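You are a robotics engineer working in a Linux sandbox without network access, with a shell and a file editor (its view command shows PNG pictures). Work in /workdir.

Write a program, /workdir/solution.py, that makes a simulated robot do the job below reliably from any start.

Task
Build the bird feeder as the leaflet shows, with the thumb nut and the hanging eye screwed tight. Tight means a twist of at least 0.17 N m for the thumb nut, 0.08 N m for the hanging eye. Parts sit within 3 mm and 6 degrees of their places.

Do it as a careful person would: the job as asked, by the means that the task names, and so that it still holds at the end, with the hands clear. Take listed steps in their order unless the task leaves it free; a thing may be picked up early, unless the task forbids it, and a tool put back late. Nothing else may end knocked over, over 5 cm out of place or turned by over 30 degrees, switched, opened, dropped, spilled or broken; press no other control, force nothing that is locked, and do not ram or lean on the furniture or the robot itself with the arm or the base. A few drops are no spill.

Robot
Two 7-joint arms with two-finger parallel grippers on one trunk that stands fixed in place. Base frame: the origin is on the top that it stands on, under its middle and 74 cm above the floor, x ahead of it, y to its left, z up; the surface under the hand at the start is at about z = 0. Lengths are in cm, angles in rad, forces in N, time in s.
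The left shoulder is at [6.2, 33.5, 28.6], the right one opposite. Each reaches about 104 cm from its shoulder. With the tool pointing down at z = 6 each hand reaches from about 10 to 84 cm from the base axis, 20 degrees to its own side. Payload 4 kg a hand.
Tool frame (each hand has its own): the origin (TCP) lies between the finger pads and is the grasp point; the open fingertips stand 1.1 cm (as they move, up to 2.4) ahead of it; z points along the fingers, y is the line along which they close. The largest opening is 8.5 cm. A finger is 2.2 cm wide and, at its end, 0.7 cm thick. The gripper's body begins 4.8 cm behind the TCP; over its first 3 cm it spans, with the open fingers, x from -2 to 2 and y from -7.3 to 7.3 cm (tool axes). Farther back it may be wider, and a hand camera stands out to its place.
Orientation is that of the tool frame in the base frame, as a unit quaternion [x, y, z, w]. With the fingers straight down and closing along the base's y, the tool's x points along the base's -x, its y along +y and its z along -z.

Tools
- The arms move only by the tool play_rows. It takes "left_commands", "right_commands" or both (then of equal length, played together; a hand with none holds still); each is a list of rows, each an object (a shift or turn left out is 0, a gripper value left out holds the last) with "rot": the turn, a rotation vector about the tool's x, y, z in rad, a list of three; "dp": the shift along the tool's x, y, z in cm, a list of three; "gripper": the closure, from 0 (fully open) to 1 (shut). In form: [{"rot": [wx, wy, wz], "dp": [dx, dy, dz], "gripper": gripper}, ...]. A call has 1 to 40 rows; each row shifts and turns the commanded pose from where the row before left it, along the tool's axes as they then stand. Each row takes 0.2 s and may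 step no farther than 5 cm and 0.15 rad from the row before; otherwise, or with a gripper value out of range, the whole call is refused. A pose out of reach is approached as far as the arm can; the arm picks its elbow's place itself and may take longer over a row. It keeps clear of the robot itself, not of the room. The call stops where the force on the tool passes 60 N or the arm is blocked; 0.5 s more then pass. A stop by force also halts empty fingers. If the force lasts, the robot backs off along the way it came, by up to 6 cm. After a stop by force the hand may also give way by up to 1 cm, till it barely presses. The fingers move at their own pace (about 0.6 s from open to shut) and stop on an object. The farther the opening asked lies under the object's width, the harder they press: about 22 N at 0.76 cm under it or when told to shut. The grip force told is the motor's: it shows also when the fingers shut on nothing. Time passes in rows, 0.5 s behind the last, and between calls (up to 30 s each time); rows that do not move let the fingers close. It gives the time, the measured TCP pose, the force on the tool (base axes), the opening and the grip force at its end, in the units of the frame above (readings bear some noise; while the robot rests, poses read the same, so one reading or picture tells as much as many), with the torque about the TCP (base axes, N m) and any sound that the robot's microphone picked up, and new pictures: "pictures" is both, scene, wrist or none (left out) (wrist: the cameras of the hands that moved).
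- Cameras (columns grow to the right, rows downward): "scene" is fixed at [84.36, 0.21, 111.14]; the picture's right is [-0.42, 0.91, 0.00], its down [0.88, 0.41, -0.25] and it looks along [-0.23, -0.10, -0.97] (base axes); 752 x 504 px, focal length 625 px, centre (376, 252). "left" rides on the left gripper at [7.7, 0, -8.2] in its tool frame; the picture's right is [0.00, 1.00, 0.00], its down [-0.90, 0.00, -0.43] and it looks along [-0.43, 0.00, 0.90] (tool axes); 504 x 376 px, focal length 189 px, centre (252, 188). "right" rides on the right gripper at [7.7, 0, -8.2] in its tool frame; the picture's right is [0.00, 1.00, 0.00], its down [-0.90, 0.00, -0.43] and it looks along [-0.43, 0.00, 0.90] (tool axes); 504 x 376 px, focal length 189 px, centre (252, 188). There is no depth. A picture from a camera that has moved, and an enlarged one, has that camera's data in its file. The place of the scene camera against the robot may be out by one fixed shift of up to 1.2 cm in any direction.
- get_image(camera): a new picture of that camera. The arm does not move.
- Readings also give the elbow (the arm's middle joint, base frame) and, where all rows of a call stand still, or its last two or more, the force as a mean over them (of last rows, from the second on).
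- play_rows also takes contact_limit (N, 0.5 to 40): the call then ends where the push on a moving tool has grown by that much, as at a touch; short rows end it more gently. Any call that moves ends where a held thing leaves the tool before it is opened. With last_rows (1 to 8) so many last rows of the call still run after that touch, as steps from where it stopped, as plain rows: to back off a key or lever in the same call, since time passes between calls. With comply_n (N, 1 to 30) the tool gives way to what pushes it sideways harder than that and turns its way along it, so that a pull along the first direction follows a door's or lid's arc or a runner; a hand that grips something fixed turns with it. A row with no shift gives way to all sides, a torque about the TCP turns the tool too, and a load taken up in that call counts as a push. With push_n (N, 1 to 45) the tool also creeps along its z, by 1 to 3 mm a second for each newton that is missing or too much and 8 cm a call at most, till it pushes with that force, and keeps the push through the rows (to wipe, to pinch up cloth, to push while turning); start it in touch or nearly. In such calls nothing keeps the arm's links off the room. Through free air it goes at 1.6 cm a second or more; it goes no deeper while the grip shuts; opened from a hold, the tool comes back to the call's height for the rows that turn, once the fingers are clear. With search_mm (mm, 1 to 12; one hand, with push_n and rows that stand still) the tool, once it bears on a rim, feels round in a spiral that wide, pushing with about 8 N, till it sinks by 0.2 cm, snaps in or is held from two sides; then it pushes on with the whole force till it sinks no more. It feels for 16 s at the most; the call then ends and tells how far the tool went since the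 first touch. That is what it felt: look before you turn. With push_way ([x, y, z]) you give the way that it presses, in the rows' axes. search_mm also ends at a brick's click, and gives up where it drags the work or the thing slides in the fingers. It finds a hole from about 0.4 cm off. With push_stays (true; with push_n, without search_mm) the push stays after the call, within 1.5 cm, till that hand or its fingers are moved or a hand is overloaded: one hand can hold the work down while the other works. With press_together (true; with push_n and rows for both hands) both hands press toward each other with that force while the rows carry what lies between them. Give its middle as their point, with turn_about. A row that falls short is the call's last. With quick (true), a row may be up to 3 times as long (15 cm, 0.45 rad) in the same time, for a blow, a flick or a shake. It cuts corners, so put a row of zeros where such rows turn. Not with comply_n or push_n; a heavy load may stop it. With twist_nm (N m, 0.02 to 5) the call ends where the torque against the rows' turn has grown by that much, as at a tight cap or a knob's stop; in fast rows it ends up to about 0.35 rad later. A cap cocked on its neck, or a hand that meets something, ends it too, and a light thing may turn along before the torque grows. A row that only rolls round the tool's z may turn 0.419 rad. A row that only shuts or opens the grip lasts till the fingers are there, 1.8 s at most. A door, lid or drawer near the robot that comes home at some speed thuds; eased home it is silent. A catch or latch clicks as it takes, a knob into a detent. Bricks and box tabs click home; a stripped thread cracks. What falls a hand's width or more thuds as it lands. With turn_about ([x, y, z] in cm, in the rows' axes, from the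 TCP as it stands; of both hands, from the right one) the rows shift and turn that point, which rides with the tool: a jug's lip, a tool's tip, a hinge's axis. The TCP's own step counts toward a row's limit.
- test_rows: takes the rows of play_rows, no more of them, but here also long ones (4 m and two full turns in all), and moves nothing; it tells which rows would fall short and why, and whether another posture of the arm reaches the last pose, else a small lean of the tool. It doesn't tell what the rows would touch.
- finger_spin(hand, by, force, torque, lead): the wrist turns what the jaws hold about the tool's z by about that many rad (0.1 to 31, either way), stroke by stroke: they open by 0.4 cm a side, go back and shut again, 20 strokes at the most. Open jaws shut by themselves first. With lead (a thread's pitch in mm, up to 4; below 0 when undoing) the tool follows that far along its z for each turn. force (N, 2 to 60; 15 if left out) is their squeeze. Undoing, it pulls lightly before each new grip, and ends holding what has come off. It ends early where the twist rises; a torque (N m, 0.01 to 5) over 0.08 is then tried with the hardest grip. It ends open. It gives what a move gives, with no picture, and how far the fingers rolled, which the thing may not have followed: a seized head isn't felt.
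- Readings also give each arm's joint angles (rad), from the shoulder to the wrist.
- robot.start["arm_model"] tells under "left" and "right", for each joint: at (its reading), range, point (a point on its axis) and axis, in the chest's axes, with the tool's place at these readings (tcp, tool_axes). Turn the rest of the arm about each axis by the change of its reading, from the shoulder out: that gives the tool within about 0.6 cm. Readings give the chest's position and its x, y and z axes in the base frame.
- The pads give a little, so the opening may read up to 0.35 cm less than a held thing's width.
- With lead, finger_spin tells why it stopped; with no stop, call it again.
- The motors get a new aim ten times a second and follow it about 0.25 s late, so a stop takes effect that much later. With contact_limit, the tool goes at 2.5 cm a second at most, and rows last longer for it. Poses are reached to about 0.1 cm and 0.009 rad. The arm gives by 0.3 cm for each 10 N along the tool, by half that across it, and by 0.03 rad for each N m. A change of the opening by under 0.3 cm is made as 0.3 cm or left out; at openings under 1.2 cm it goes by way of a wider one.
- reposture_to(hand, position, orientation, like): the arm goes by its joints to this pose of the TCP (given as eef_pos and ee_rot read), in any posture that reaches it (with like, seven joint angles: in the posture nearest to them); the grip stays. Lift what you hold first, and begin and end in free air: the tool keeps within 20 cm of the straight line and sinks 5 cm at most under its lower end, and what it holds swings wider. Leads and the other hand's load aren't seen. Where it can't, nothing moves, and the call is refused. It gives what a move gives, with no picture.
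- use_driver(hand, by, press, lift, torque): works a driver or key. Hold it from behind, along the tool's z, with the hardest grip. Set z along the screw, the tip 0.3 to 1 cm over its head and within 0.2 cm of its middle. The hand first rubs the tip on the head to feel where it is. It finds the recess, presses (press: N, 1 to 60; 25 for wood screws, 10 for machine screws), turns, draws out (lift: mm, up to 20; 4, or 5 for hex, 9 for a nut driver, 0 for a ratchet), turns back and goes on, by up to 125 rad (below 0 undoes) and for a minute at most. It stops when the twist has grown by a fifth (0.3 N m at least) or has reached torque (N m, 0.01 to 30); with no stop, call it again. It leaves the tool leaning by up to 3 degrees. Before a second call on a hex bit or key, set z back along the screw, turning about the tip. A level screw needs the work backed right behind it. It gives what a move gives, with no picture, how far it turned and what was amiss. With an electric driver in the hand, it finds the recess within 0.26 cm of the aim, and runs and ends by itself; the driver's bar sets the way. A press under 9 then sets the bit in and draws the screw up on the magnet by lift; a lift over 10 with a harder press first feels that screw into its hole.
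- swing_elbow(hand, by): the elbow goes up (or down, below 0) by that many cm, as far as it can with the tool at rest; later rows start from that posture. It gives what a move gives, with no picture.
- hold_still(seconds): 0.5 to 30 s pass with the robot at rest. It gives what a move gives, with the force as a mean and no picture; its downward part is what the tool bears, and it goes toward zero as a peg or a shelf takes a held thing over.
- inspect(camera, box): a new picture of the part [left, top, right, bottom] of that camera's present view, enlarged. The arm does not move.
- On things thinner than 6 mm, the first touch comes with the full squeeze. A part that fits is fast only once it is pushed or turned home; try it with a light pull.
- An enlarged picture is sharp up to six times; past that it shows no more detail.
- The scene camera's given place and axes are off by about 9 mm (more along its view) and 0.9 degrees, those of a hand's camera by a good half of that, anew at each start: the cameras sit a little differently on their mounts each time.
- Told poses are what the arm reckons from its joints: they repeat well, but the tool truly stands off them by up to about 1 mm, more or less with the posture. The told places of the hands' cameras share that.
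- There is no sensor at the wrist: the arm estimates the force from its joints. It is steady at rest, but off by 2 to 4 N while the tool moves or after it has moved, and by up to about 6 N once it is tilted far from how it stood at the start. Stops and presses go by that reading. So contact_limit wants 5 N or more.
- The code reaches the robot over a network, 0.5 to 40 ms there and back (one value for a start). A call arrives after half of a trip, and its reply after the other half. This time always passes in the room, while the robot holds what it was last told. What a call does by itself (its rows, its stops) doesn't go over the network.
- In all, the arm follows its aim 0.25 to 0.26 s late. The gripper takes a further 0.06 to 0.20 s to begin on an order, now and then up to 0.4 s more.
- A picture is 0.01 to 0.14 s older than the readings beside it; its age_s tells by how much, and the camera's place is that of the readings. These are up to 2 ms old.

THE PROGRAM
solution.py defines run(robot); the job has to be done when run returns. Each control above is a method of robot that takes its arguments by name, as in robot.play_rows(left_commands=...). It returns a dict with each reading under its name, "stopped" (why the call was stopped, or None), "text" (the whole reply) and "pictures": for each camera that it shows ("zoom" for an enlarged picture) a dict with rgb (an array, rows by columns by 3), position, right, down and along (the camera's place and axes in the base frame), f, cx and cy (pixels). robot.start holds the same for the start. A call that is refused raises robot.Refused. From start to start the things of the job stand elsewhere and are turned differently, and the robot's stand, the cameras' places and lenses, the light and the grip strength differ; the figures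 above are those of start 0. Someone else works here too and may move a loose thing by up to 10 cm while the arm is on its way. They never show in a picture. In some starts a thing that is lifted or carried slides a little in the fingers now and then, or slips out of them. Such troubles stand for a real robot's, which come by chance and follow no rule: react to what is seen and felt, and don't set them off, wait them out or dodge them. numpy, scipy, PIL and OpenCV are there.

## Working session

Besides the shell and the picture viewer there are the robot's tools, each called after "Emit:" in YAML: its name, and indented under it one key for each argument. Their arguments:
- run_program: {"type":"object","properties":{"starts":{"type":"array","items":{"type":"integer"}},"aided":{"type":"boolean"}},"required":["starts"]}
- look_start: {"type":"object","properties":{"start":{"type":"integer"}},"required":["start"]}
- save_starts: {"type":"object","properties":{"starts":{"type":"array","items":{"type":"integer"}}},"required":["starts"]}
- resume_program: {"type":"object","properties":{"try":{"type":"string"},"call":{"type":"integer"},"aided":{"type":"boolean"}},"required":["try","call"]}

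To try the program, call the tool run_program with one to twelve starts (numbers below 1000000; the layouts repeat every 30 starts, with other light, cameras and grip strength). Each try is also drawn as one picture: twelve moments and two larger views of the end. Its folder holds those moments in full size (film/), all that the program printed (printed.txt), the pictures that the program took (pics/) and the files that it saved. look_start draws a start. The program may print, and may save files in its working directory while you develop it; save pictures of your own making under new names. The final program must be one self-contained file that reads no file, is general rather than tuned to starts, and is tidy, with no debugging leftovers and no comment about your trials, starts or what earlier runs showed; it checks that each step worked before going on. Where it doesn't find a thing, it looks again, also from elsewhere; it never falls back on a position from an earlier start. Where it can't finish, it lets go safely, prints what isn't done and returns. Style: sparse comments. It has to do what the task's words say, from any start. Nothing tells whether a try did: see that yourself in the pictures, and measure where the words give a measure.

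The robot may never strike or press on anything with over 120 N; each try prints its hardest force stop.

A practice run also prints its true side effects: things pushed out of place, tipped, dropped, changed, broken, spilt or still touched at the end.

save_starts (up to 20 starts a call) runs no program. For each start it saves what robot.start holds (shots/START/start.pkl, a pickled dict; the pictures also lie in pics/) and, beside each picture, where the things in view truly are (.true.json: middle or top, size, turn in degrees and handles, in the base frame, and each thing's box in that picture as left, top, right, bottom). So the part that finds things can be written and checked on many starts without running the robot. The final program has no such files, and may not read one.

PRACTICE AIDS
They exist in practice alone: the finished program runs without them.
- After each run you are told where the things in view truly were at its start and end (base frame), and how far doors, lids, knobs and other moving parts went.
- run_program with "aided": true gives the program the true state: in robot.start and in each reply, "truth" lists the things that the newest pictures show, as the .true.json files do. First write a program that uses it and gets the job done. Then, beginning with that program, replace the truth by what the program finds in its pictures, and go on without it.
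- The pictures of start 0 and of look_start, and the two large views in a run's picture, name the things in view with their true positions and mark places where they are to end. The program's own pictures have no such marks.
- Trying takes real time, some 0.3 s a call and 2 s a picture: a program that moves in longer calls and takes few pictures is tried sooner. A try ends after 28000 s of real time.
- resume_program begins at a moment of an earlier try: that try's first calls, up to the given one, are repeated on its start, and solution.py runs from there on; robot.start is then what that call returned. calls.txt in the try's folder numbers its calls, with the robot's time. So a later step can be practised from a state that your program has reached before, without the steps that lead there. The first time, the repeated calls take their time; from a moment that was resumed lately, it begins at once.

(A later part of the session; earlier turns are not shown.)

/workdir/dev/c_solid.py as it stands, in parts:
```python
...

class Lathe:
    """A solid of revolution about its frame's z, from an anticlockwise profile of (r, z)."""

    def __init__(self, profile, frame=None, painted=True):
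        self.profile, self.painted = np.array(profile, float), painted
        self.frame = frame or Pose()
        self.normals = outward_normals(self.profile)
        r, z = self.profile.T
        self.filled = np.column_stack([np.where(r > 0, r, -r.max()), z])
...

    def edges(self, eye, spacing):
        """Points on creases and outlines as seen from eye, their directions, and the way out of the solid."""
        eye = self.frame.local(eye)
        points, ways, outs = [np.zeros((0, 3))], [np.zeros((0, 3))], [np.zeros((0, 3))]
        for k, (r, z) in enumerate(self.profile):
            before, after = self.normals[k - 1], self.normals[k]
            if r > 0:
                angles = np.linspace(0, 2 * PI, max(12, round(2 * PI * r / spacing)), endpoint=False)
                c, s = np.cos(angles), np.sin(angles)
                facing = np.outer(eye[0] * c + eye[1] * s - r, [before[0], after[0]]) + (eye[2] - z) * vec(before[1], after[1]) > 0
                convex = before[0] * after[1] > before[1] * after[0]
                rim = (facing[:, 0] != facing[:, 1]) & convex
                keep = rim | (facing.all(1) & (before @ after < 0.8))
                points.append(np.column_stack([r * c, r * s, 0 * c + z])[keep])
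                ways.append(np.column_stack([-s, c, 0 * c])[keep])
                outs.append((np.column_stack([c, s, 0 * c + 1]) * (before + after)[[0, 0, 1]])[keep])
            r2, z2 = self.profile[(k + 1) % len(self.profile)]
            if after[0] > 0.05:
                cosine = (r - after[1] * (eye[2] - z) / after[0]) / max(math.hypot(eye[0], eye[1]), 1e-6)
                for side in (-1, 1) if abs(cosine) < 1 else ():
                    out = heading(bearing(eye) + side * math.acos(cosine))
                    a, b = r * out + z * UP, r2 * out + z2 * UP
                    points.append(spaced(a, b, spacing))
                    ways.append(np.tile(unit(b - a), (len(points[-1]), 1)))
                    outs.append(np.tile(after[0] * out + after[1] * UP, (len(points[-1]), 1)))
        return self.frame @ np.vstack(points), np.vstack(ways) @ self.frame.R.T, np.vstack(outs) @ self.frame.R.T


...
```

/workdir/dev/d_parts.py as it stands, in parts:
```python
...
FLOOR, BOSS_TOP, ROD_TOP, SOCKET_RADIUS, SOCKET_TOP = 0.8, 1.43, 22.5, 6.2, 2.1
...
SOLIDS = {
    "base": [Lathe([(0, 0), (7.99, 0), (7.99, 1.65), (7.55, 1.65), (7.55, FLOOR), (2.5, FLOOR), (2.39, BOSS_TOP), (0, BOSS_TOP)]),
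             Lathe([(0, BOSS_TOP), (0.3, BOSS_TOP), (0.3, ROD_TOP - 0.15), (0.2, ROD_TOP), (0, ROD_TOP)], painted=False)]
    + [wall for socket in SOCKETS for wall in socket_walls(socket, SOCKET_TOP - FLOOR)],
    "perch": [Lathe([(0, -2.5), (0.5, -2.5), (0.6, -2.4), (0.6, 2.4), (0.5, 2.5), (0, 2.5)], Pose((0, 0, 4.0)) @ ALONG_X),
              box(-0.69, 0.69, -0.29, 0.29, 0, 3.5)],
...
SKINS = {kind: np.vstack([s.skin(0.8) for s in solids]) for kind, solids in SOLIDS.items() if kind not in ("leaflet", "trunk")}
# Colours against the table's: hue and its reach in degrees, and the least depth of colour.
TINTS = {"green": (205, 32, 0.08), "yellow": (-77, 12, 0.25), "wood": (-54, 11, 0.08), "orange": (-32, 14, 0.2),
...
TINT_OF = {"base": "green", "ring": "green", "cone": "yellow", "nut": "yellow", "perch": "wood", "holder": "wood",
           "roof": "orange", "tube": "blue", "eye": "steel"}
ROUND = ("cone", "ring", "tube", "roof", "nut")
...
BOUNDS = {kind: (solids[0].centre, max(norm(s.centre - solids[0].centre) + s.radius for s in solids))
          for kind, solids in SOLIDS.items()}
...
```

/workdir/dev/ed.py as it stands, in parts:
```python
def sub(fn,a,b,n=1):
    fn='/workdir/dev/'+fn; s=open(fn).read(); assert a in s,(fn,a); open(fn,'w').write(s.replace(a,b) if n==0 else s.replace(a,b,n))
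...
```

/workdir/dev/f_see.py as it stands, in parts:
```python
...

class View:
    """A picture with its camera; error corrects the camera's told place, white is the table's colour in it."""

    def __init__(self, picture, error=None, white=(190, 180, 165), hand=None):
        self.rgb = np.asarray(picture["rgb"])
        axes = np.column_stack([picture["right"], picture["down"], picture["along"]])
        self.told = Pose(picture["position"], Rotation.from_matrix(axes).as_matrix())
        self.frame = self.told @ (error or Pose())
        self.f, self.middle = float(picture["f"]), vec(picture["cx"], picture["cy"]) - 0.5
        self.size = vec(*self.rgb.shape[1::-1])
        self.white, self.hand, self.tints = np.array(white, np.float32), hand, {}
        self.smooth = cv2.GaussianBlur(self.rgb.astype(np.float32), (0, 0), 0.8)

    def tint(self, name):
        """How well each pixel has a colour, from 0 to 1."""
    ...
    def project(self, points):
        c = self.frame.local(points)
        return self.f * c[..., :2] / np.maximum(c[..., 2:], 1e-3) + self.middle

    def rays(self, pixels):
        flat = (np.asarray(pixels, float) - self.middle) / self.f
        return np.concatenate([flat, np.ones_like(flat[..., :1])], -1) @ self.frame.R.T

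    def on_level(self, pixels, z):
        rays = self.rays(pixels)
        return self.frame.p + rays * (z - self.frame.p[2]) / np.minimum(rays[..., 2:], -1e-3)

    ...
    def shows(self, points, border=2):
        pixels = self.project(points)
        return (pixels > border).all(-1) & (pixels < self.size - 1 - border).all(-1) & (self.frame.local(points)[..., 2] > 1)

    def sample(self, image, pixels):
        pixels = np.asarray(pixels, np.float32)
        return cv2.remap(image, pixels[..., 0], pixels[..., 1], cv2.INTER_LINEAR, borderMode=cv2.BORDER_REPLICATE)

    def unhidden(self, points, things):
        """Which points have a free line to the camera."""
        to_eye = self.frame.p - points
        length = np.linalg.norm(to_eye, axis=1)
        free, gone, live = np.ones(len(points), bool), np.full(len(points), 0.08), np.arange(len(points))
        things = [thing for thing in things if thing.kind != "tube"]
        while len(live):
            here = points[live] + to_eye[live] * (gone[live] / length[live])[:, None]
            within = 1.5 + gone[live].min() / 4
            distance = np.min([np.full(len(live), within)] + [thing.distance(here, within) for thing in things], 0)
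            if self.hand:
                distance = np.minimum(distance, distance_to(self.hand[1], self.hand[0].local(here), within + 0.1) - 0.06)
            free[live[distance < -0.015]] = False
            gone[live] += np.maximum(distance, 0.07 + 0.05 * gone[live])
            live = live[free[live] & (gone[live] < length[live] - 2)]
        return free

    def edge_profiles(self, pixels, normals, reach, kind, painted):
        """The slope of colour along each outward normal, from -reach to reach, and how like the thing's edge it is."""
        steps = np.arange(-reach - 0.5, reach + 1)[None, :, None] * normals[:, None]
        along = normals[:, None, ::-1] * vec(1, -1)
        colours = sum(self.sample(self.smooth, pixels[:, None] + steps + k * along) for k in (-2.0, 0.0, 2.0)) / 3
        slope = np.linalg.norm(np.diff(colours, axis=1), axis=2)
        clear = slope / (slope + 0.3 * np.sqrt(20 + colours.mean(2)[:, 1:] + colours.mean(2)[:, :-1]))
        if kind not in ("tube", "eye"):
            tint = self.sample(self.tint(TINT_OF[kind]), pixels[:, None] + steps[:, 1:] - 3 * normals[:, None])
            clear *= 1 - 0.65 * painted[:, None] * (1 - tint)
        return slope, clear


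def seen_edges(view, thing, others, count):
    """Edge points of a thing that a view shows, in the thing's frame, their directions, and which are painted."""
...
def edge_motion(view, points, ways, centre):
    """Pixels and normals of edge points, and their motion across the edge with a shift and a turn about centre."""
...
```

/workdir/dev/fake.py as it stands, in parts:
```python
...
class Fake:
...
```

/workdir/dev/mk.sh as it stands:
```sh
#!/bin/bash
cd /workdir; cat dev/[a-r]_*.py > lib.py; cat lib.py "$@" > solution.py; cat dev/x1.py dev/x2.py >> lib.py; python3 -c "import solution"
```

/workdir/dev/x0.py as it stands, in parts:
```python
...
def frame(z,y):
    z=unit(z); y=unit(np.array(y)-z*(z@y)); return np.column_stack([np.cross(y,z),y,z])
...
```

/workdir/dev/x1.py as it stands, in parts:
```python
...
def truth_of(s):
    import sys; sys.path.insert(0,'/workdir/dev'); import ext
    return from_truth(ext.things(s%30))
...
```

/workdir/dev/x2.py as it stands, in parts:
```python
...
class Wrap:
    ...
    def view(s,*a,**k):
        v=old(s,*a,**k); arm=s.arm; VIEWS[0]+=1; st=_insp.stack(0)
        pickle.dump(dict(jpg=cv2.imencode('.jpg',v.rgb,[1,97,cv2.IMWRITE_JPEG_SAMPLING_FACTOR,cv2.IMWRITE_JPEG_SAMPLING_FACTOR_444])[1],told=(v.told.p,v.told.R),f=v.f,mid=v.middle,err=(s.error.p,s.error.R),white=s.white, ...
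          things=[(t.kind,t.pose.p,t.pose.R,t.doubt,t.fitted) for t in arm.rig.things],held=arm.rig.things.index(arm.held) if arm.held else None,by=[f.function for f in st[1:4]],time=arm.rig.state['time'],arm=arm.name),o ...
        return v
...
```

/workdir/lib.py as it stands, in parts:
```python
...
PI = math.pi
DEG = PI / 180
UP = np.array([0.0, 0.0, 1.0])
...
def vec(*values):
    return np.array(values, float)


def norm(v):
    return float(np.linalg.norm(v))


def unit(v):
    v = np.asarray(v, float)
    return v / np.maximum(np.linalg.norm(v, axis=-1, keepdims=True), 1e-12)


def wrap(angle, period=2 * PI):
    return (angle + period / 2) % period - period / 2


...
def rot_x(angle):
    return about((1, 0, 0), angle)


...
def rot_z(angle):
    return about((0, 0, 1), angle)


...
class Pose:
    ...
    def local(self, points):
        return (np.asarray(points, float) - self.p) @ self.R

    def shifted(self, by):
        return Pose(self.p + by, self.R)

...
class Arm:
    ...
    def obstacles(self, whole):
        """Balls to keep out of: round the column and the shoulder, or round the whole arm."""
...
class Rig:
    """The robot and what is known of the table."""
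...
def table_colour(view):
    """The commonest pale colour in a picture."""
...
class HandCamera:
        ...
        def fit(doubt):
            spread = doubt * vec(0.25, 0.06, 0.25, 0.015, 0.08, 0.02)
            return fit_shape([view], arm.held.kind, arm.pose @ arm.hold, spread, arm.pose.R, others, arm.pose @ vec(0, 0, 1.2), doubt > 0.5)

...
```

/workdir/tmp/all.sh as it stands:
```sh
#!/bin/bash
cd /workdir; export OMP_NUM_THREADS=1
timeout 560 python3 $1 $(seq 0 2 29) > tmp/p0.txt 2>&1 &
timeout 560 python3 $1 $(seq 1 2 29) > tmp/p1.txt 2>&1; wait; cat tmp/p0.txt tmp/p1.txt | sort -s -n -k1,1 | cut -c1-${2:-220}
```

View /workdir/tmp/a.jpg

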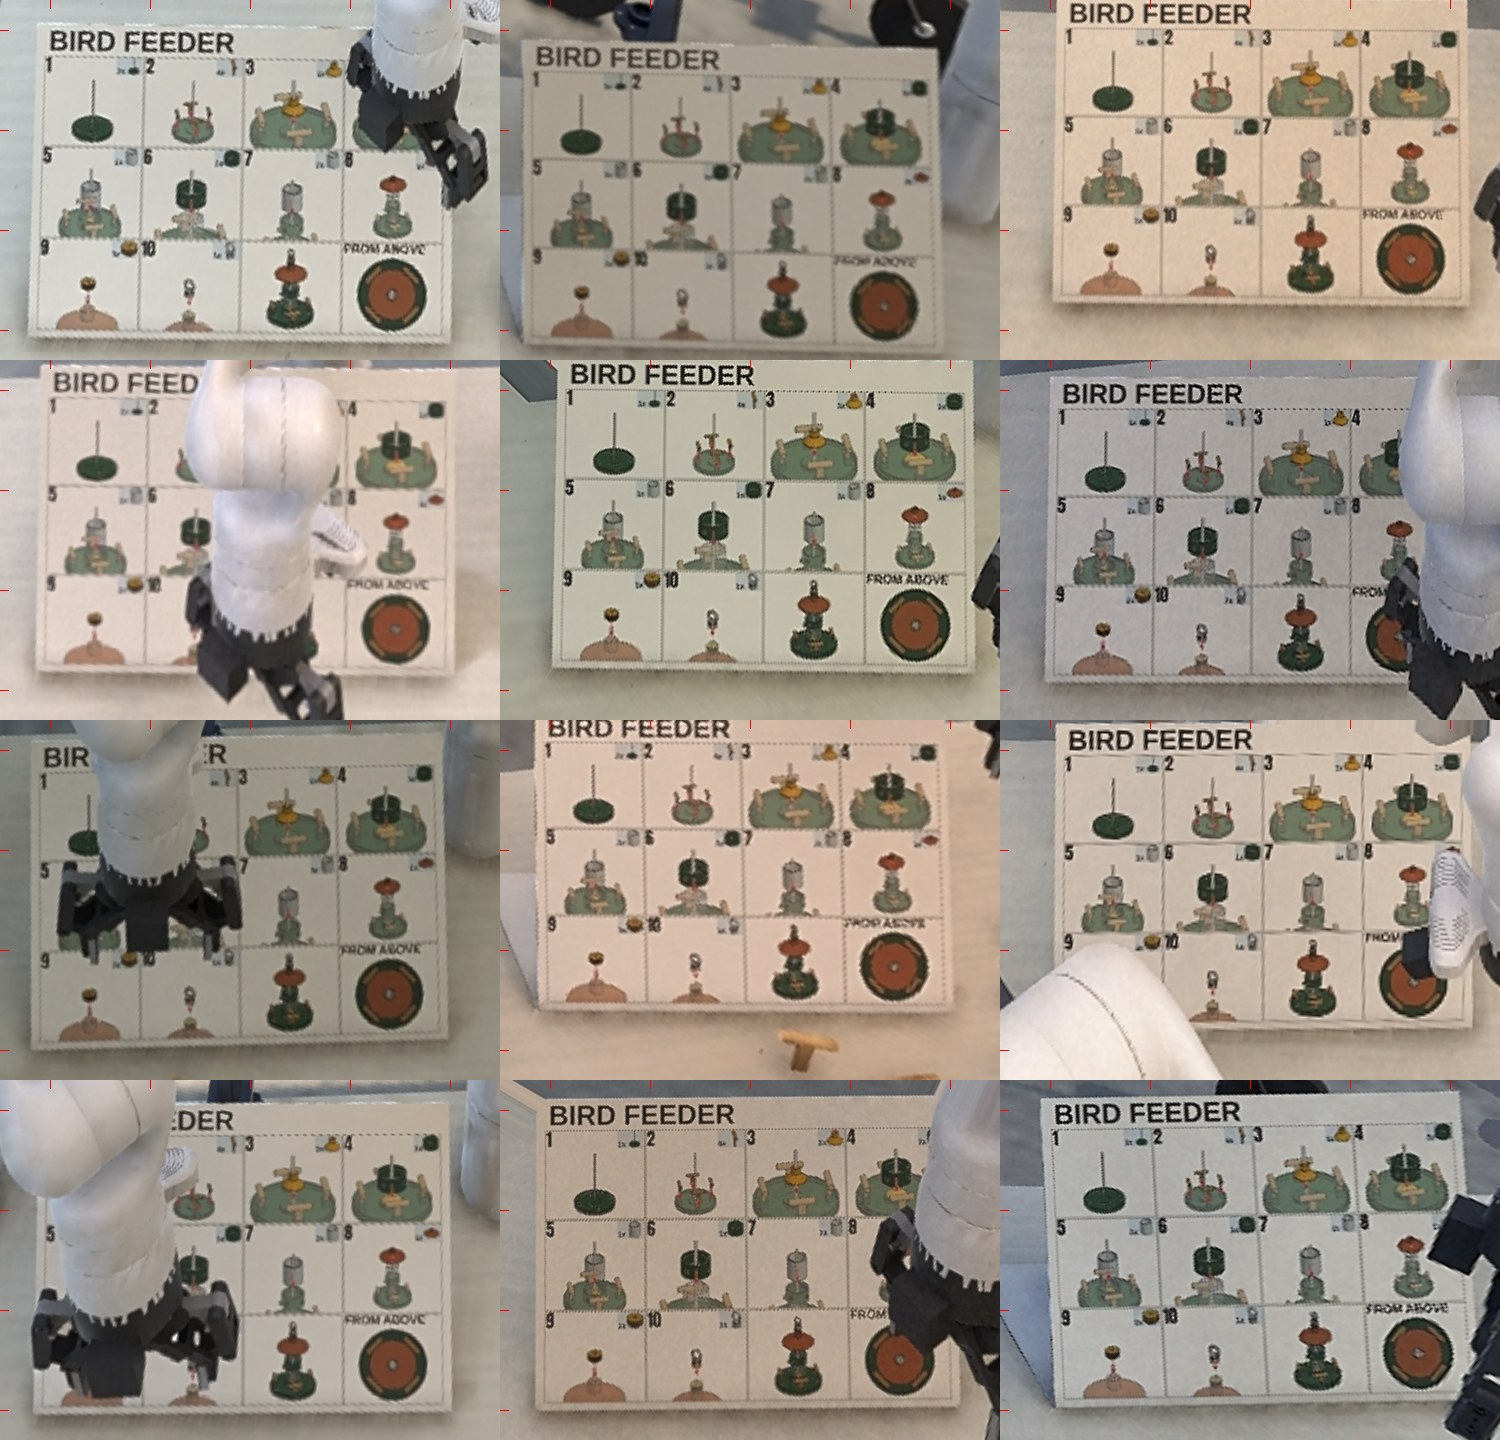

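```bash
cd /workdir/dev; cp -r ../dev ../dev_ctx3; python3 - <<'E'
from ed import *
sub('c_solid.py','''    def edges(self, eye, spacing):
        """Points on creases''','''    def facets(self):
        angles = np.linspace(0, 2 * PI, 13 if self.profile[:, 0].max() < 1.5 else 25)
        r, z = self.profile.T[:, :, None]
        return quads(self.frame @ np.stack([r * np.cos(angles), r * np.sin(angles), z + 0 * angles], -1))

    def edges(self, eye, spacing):
        """Points on creases''')
sub('c_solid.py','''    def edges(self, eye, spacing):
        eye = self.frame.local(eye)
        facing =''','''    def facets(self):
        ends = self.frame @ np.array([[(*corner, z) for z in (self.z0, self.z1)] for corner in self.corners])
        return np.vstack([quads(ends), ends.transpose(1, 0, 2)])

    def edges(self, eye, spacing):
        eye = self.frame.local(eye)
        facing =''')
sub('c_solid.py','''class Lathe:''','''def quads(grid):
    """The four-sided faces of a grid of points that closes on itself along its first axis."""
    after = np.roll(grid, -1, 0)
    return np.stack([grid[:, :-1], grid[:, 1:], after[:, 1:], after[:, :-1]], 2).reshape(-1, 4, 3)


class Lathe:''')
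sub('d_parts.py','''# Colours against''','''FACETS = {kind: np.vstack([s.facets() for s in solids]) for kind, solids in SOLIDS.items()}
PAINTED = {kind: np.vstack([s.facets() for s in solids if s.painted]) for kind, solids in SOLIDS.items()}
COUNTS = {"leaflet": 1, "base": 1, "holder": 1, "roof": 1, "ring": 2, "perch": 4, "cone": 1, "nut": 1, "tube": 2, "eye": 1}
# The tilts about its x, in degrees, at which a thing can rest.
RESTS = {"base": (0,), "holder": (0,), "perch": (0, 86), "cone": (0, 115, 180), "ring": (0, 90), "tube": (0, 90),
         "roof": (0, 140, 180), "nut": (0, 90, 180), "eye": (0, 108)}
# Colours against''')
sub('f_see.py','''    def __init__(self, picture, error=None, white=(190, 180, 165), hand=None):''','''    def __init__(self, picture, error=None, white=(190, 180, 165), hand=None, balls=()):''')
sub('f_see.py','''        self.white, self.hand, self.tints = np.array(white, np.float32), hand, {}''','''        self.white, self.hand, self.balls, self.tints = np.array(white, np.float32), hand, balls, {}''')
sub('f_see.py','''        free, gone, live = np.ones(len(points), bool), np.full(len(points), 0.08), np.arange(len(points))
''','''        free, gone = np.ones(len(points), bool), np.full(len(points), 0.08)
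        for centre, radius in self.balls:
            share = np.clip(((centre - points) * to_eye).sum(1) / length ** 2, 0, 1)
            free &= np.linalg.norm(points + share[:, None] * to_eye - centre, axis=1) > radius
        live = np.flatnonzero(free)
''')
sub('f_see.py','''    def edge_profiles(self''','''    def patch(self, centre, radius, scale):
        """The view turned straight at a point, with so many pixels to the centimetre there."""
        along, size = unit(centre - self.frame.p), 2 * round(radius * scale) + 1
        right = unit(np.cross(self.frame.R[:, 1], along))
        patch = View({"rgb": np.zeros((size, size, 3), np.uint8), "position": self.frame.p, "right": right,
                      "down": np.cross(along, right), "along": along, "f": scale * norm(centre - self.frame.p),
                      "cx": size / 2, "cy": size / 2}, None, self.white, self.hand, self.balls)
        points = self.frame.p + 100 * patch.rays(np.dstack(np.meshgrid(np.arange(size), np.arange(size))))
        source = cv2.GaussianBlur(self.rgb.astype(np.float32), (0, 0), max(0.5, 0.7 * self.scale(centre) / scale))
        patch.smooth = np.where(self.shows(points, 0)[..., None], self.sample(source, self.project(points)), self.white)
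        patch.rgb = patch.smooth.astype(np.uint8)
        return patch

    def silhouette(self, facets):
        mask = np.zeros(self.rgb.shape[:2], np.uint8)
        corners = self.project(facets[(self.frame.local(facets)[..., 2] > 1).all(1)])
        for quad in np.rint(8 * corners[(corners.max(1) > 0).all(1) & (corners.min(1) < self.size).all(1)]).astype(np.int32):
            cv2.fillConvexPoly(mask, quad, 1, shift=3)
        return mask

    def covered(self, things, margin):
        """The pixels that known things or the robot take up."""
        facets = [thing.pose @ FACETS[thing.kind] for thing in things]
        if self.hand:
            facets += [self.hand[0] @ solid.facets() for solid in self.hand[1] if len(solid.corners) == 4]
        mask = self.silhouette(np.vstack(facets + [np.zeros((0, 4, 3))]))
        for centre, radius in self.balls:
            if self.frame.local(centre)[2] > radius:
                cv2.circle(mask, np.rint(self.project(centre)).astype(int), round(radius * self.scale(centre)), 1, -1)
        return grown(mask, margin) > 0

    def edge_profiles(self''')
sub('f_see.py','''class View:''','''def grown(mask, pixels):
    return cv2.dilate(mask, cv2.getStructuringElement(cv2.MORPH_ELLIPSE, (2 * pixels + 1,) * 2))


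class View:''')
E
cat > f_spot.py <<'E'
# ---------------------------------------------------------------- spotting things

# Green, orange and blank spots on the leaflet: across from its middle, and up its face.
LEAFLET_SPOTS = (
    [(-15, 20.7), (-5, 20.3), (2.6, 19.8), (7.6, 19.8), (12.6, 19.8), (17.6, 19.8), (15, 23.1), (-17, 10.8), (-13.4, 10.8),
     (-5.1, 14.8), (4.8, 10.6), (15, 10.8), (5, 2.3), (12.1, 4.4), (18.1, 4.4)],
    [(15, 15), (5, 6.3), (13.8, 4.4), (16.4, 4.4), (15.1, 5.7), (15.1, 3.1)],
    [(x, t) for x in (-19, -10, 0, 10, 19) for t in (15, 24)] + [(x, t) for x in (-10, 0) for t in (2, 6, 11)] + [(-19, 5)])


def find_leaflet(view):
    """The leaflet's pose by the colours of its pictures, and how well they fit."""
    spots = [vec(0, -9.7, 0) + np.array(group) @ [(1, 0, 0), unit((0, 13.2, 26.5))] for group in LEAFLET_SPOTS]
    green, orange = view.tint("green"), view.tint("orange")
    blank = np.clip(5 * (view.smooth / view.white).min(2) - 2.5, 0, 1) * (1 - np.maximum(green, orange))
    maps = [green, orange, blank]
    visible = 1 - view.covered([], 0).astype(np.float32)

    def scores(places, yaw, blur):
        if blur not in blurred:
            blurred[blur] = [cv2.GaussianBlur(m * visible + 0.25 * (1 - visible), (0, 0), blur) for m in maps]
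        found = []
        for group, image in zip(spots, blurred[blur]):
            points = places[:, None] + group @ rot_z(yaw).T
            found.append(np.where(view.shows(points), view.sample(image, view.project(points)), 0.25).mean(1))
        return (0.65 * found[0] + 0.35 * found[1]) * found[2]

    blurred, best = {}, (0.0, vec(45, 0, 0), 0.0)
    for reach, step, swing, turns in ((90, 1.5, PI, 61), (3, 0.4, 0.15, 15), (0.6, 0.15, 0.03, 7)):
        _, place, middle = best
        grid = np.arange(-reach, reach + 0.01, step)
        places = place + np.stack(np.meshgrid(grid, grid, [0]), -1).reshape(-1, 3)
        places = places[(np.abs(places[:, 0] - 45) < 50) & view.shows(places + 10 * UP, -100)]
        best = (0.0, place, middle)
        for yaw in middle + np.linspace(-swing, swing, turns):
            facing = places[(view.frame.p - places) @ (rot_z(yaw) @ vec(0, -2, 1)) > 0]
            if len(facing):
                score = scores(facing, yaw, max(0.5 * step * view.scale(place), 1.0))
                best = max(best, (score.max(), facing[score.argmax()], yaw), key=lambda entry: entry[0])
    return Pose(best[1], rot_z(best[2])), best[0]


def outlines(image, faint):
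    """Edges as doubled angles, so that a slope counts alike either way."""
    dx, dy = (np.atleast_3d(cv2.Sobel(image, cv2.CV_32F, *order, scale=1 / 8)) for order in ((1, 0), (0, 1)))
    xx, yy, xy = (dx * dx).sum(2), (dy * dy).sum(2), (dx * dy).sum(2)
    return np.dstack([xx - yy, 2 * xy]) / (xx + yy + faint ** 2)[..., None]


def colour_of(view, tint):
    """Steel also shows as anything grey that is much darker or lighter than the table."""
    if tint != "steel":
        return view.tint(tint)
    ratio = np.log((view.smooth + 4) / (view.white + 4))
    light = ratio.mean(2) - np.log(cv2.medianBlur(view.rgb, 61).mean(2) + 4) + np.log(view.white.mean() + 4)
    stark = np.clip(np.maximum(light / 0.08, -light / 0.25) - 1, 0, 1) * np.clip(10 * (ratio[..., 2] - ratio[..., 0]) + 1, 0, 1)
    return np.maximum(view.tint(tint), stark) * (1 - view.tint("green"))


def resting(kind, tilt, yaw, floor=0.0):
    """The pose of a thing at rest with its middle over the origin."""
    R = rot_z(yaw) @ rot_x(tilt * DEG)
    return Pose(vec(*-(R @ BOUNDS[kind][0])[:2], floor - (tilt and (SKINS[kind] @ R.T)[:, 2].min())), R)


@functools.cache
def rests(kind):
    poses = []
    for tilt in RESTS[kind]:
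        upright = tilt % 180 == 0
        span = 1 if upright and kind in ROUND + ("base",) else 180 if upright or kind in ("ring", "tube") else 360
        poses += [resting(kind, tilt, yaw * DEG) for yaw in range(0, span, 5 if kind == "holder" else 10 if kind == "perch" else 15)]
    return poses


class Matcher:
    """Slides the silhouettes of things over the part of a picture round a point."""

    def __init__(self, view, kind, centre, reach, known):
        self.kind, self.centre = kind, centre
        size = np.linalg.norm(PAINTED[kind] - BOUNDS[kind][0], axis=2).max() + 1.5
        self.scale = 4 if size > 6 else 8
        self.patch = view.patch(centre, size + reach, self.scale)
        self.canvas = view.patch(centre, size, self.scale)
        covered, colour = self.patch.covered(known, 1), colour_of(self.patch, TINT_OF[kind])
        edges = outlines(self.patch.smooth, 0.02 * view.white.mean())
        self.maps = np.dstack([np.where(covered, 0.3, colour), colour * ~covered, edges]).astype(np.float32)

    def scores(self, pose):
        inside = self.canvas.silhouette(pose @ PAINTED[self.kind])
        round_it = grown(inside, 4) - grown(inside, 1)
        edges = outlines(cv2.GaussianBlur(inside.astype(np.float32), (0, 0), 0.8), 1.0)
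        pattern = np.dstack([inside / inside.sum(), -0.7 * round_it / round_it.sum(), edges / np.linalg.norm(edges, axis=2).sum()])
        return cv2.matchTemplate(self.maps, pattern.astype(np.float32), cv2.TM_CCORR) / 2

    def best(self, poses):
        """For each pose, its score and where it fits best; the best first."""
        found = []
        for pose in poses:
            middle = pose @ BOUNDS[self.kind][0]
            pose = pose.shifted(self.patch.on_level(self.patch.middle, middle[2]) - middle)
            scores = self.scores(pose)
            _, score, _, corner = cv2.minMaxLoc(scores)
            there = self.patch.on_level(self.patch.middle + corner - (vec(*scores.shape) - 1) / 2, middle[2])
            found.append((score, pose.shifted(there - pose @ BOUNDS[self.kind][0])))
        return sorted(found, key=lambda entry: -entry[0])


def blobs(view, tint, known):
    """Patches of a colour on the table that no known thing accounts for: their middles and half sizes."""
    mask = ((colour_of(view, tint) > 0.5) & ~view.covered(known, 2)).astype(np.uint8)
    mask = cv2.morphologyEx(cv2.morphologyEx(mask, cv2.MORPH_CLOSE, np.ones((3, 3))), cv2.MORPH_OPEN, np.ones((3, 3)))
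    _, _, stats, middles = cv2.connectedComponentsWithStats(mask)
    for (_, _, width, height, area), middle in sorted(zip(stats[1:], middles[1:]), key=lambda entry: -entry[0][4]):
        point = view.on_level(middle, 1.5)
        scale = view.scale(point)
        if -10 < point[0] < 100 and abs(point[1]) < 95 and 1 < area / scale ** 2 < 500 and max(width, height) < 40 * scale:
            yield point, max(width, height) / scale / 2, area / scale ** 2


def best_turn(view, thing):
    """The turn of the base at which its sockets show best."""
    points, ways, painted = seen_edges(view, thing, [], 600)

    def score(pose):
        pixels, normals, _ = edge_motion(view, pose @ points, ways @ pose.R.T, thing.centre)
        return view.edge_profiles(pixels, normals, 2, thing.kind, painted)[1].max(1)[on_sockets].mean()

    on_sockets = np.abs(np.hypot(*points[:, :2].T) - SOCKET_RADIUS) < 1
    poses = [thing.pose @ Pose(R=rot_z(angle * DEG)) for angle in range(-45, 45, 2)]
    return max(poses, key=score) if on_sockets.any() else thing.pose


E
cd ..; bash dev/mk.sh dev/x1.py dev/x2.py dev/t2.py; ls dev/[a-r]_*.py
cat > tmp/det.py <<'E'
import sys; sys.path[:0]=['/workdir','/workdir/dev']
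from fake import *
for n in map(int,sys.argv[1:]):
    F=Fake(n); rig=Rig(F); T=truth_of(n); balls=[b for a in rig.arms.values() for b in a.obstacles(True)]
    v=View(F.start['pictures']['scene'],balls=[(c,r*.75) for c,r in balls]); v.white=table_colour(v)
    t0=time.time(); p,s=find_leaflet(v); l=[t for t in T if t.kind=='leaflet'][0]
    print(n,v.white,round(s,2),np.round(p.p-l.pose.p,1),round(wrap(p.yaw-l.pose.yaw)/DEG,1),round(time.time()-t0,1))
E
bash tmp/all.sh tmp/det.py
```

```text
dev/a_base.py
dev/b_kin.py
dev/c_solid.py
dev/d_parts.py
dev/e_move.py
dev/f_see.py
dev/f_spot.py
dev/g_look.py
dev/h_plan.py
dev/k_work.py
0 [206.58199 207.9433  201.32108] 0.44 [-2. -1.  0.] 2.3 1.8
1 [173.67036 166.03403 152.4918 ] 0.73 [-3.9 -1.5  0. ] 1.9 1.4
2 [186.82007 177.07585 156.49327] 0.78 [ 0.4 -0.4  0. ] 1.0 2.0
3 [202.1679  198.83585 186.89319] 0.66 [ 1.2 -0.2  0. ] -0.1 2.1
4 [164.74185 157.14958 144.15001] 0.73 [ 2.7 -2.8  0. ] -0.3 1.6
5 [215.9717  193.16156 168.76428] 0.81 [-2.2 -1.2  0. ] 1.0 2.2
6 [232.68494 209.16801 183.2033 ] 0.53 [-2.4 -1.6  0. ] 2.9 1.9
7 [169.10426 165.10678 152.5041 ] 0.5 [-3.6  1.9  0. ] 1.5 1.8
8 [177.12985 152.89551 129.67648] 0.55 [0.5 0.6 0. ] 0.8 1.5
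9 [222.8097  206.35318 194.40399] 0.36 [20.7 -1.7  0. ] -87.4 1.9
10 [201.4947  190.70349 175.6376 ] 0.58 [-0.8 -0.7  0. ] 1.0 1.6
11 [188.46379 182.38362 159.8299 ] 0.87 [-2.2 -0.6  0. ] 0.8 1.9
12 [165.57918 159.86827 154.20288] 0.5 [-1.1  0.4  0. ] 0.5 1.8
13 [224.89221 214.53207 206.9668 ] 0.32 [-20.   28.8   0. ] -178.5 1.9
14 [164.29095 161.78848 159.68343] 0.37 [11.5 46.9  0. ] -128.3 1.7
15 [184.23433 174.1314  159.20496] 0.68 [ 2.5 -2.1  0. ] 0.5 1.4
16 [188.97575 173.25175 155.5043 ] 0.37 [-19.2  39.    0. ] 138.3 1.7
17 [200.4717  190.37628 174.83714] 0.32 [12.5 49.2  0. ] 135.0 1.9
18 [151.75153 146.68404 131.53833] 0.34 [46.4 21.9  0. ] 153.0 2.0
19 [153.69943 150.24893 137.03671] 0.79 [-2.  -0.4  0. ] 0.3 1.6
20 [214.05092 181.07709 154.66008] 0.65 [-5.2 -1.1  0. ] 0.0 1.5
21 [205.31134 189.12817 169.69287] 0.42 [ 28.4 -36.4   0. ] 161.0 1.8
22 [202.27673 186.16495 167.48767] 0.64 [1.2 1.4 0. ] 2.1 1.6
23 [202.5067  206.17897 203.57256] 0.34 [11.2 47.8  0. ] 146.8 2.1
24 [193.25624 185.70258 169.71454] 0.73 [ 0.4 -1.2  0. ] 1.5 1.5
25 [193.85907 191.90549 183.3088 ] 0.83 [1.1 0.1 0. ] 1.8 1.9
26 [184.24011 176.65906 165.16495] 0.41 [17.8 28.   0. ] 171.2 1.8
27 [182.36752 166.6232  150.75159] 0.42 [ 2.8 53.   0. ] 134.4 1.6
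28 [172.49147 169.35995 154.80286] 0.35 [36.  40.1  0. ] -177.0 1.8
29 [173.25143 173.89539 171.13779] 0.48 [-0.8 -2.   0. ] 0.7 1.5
```

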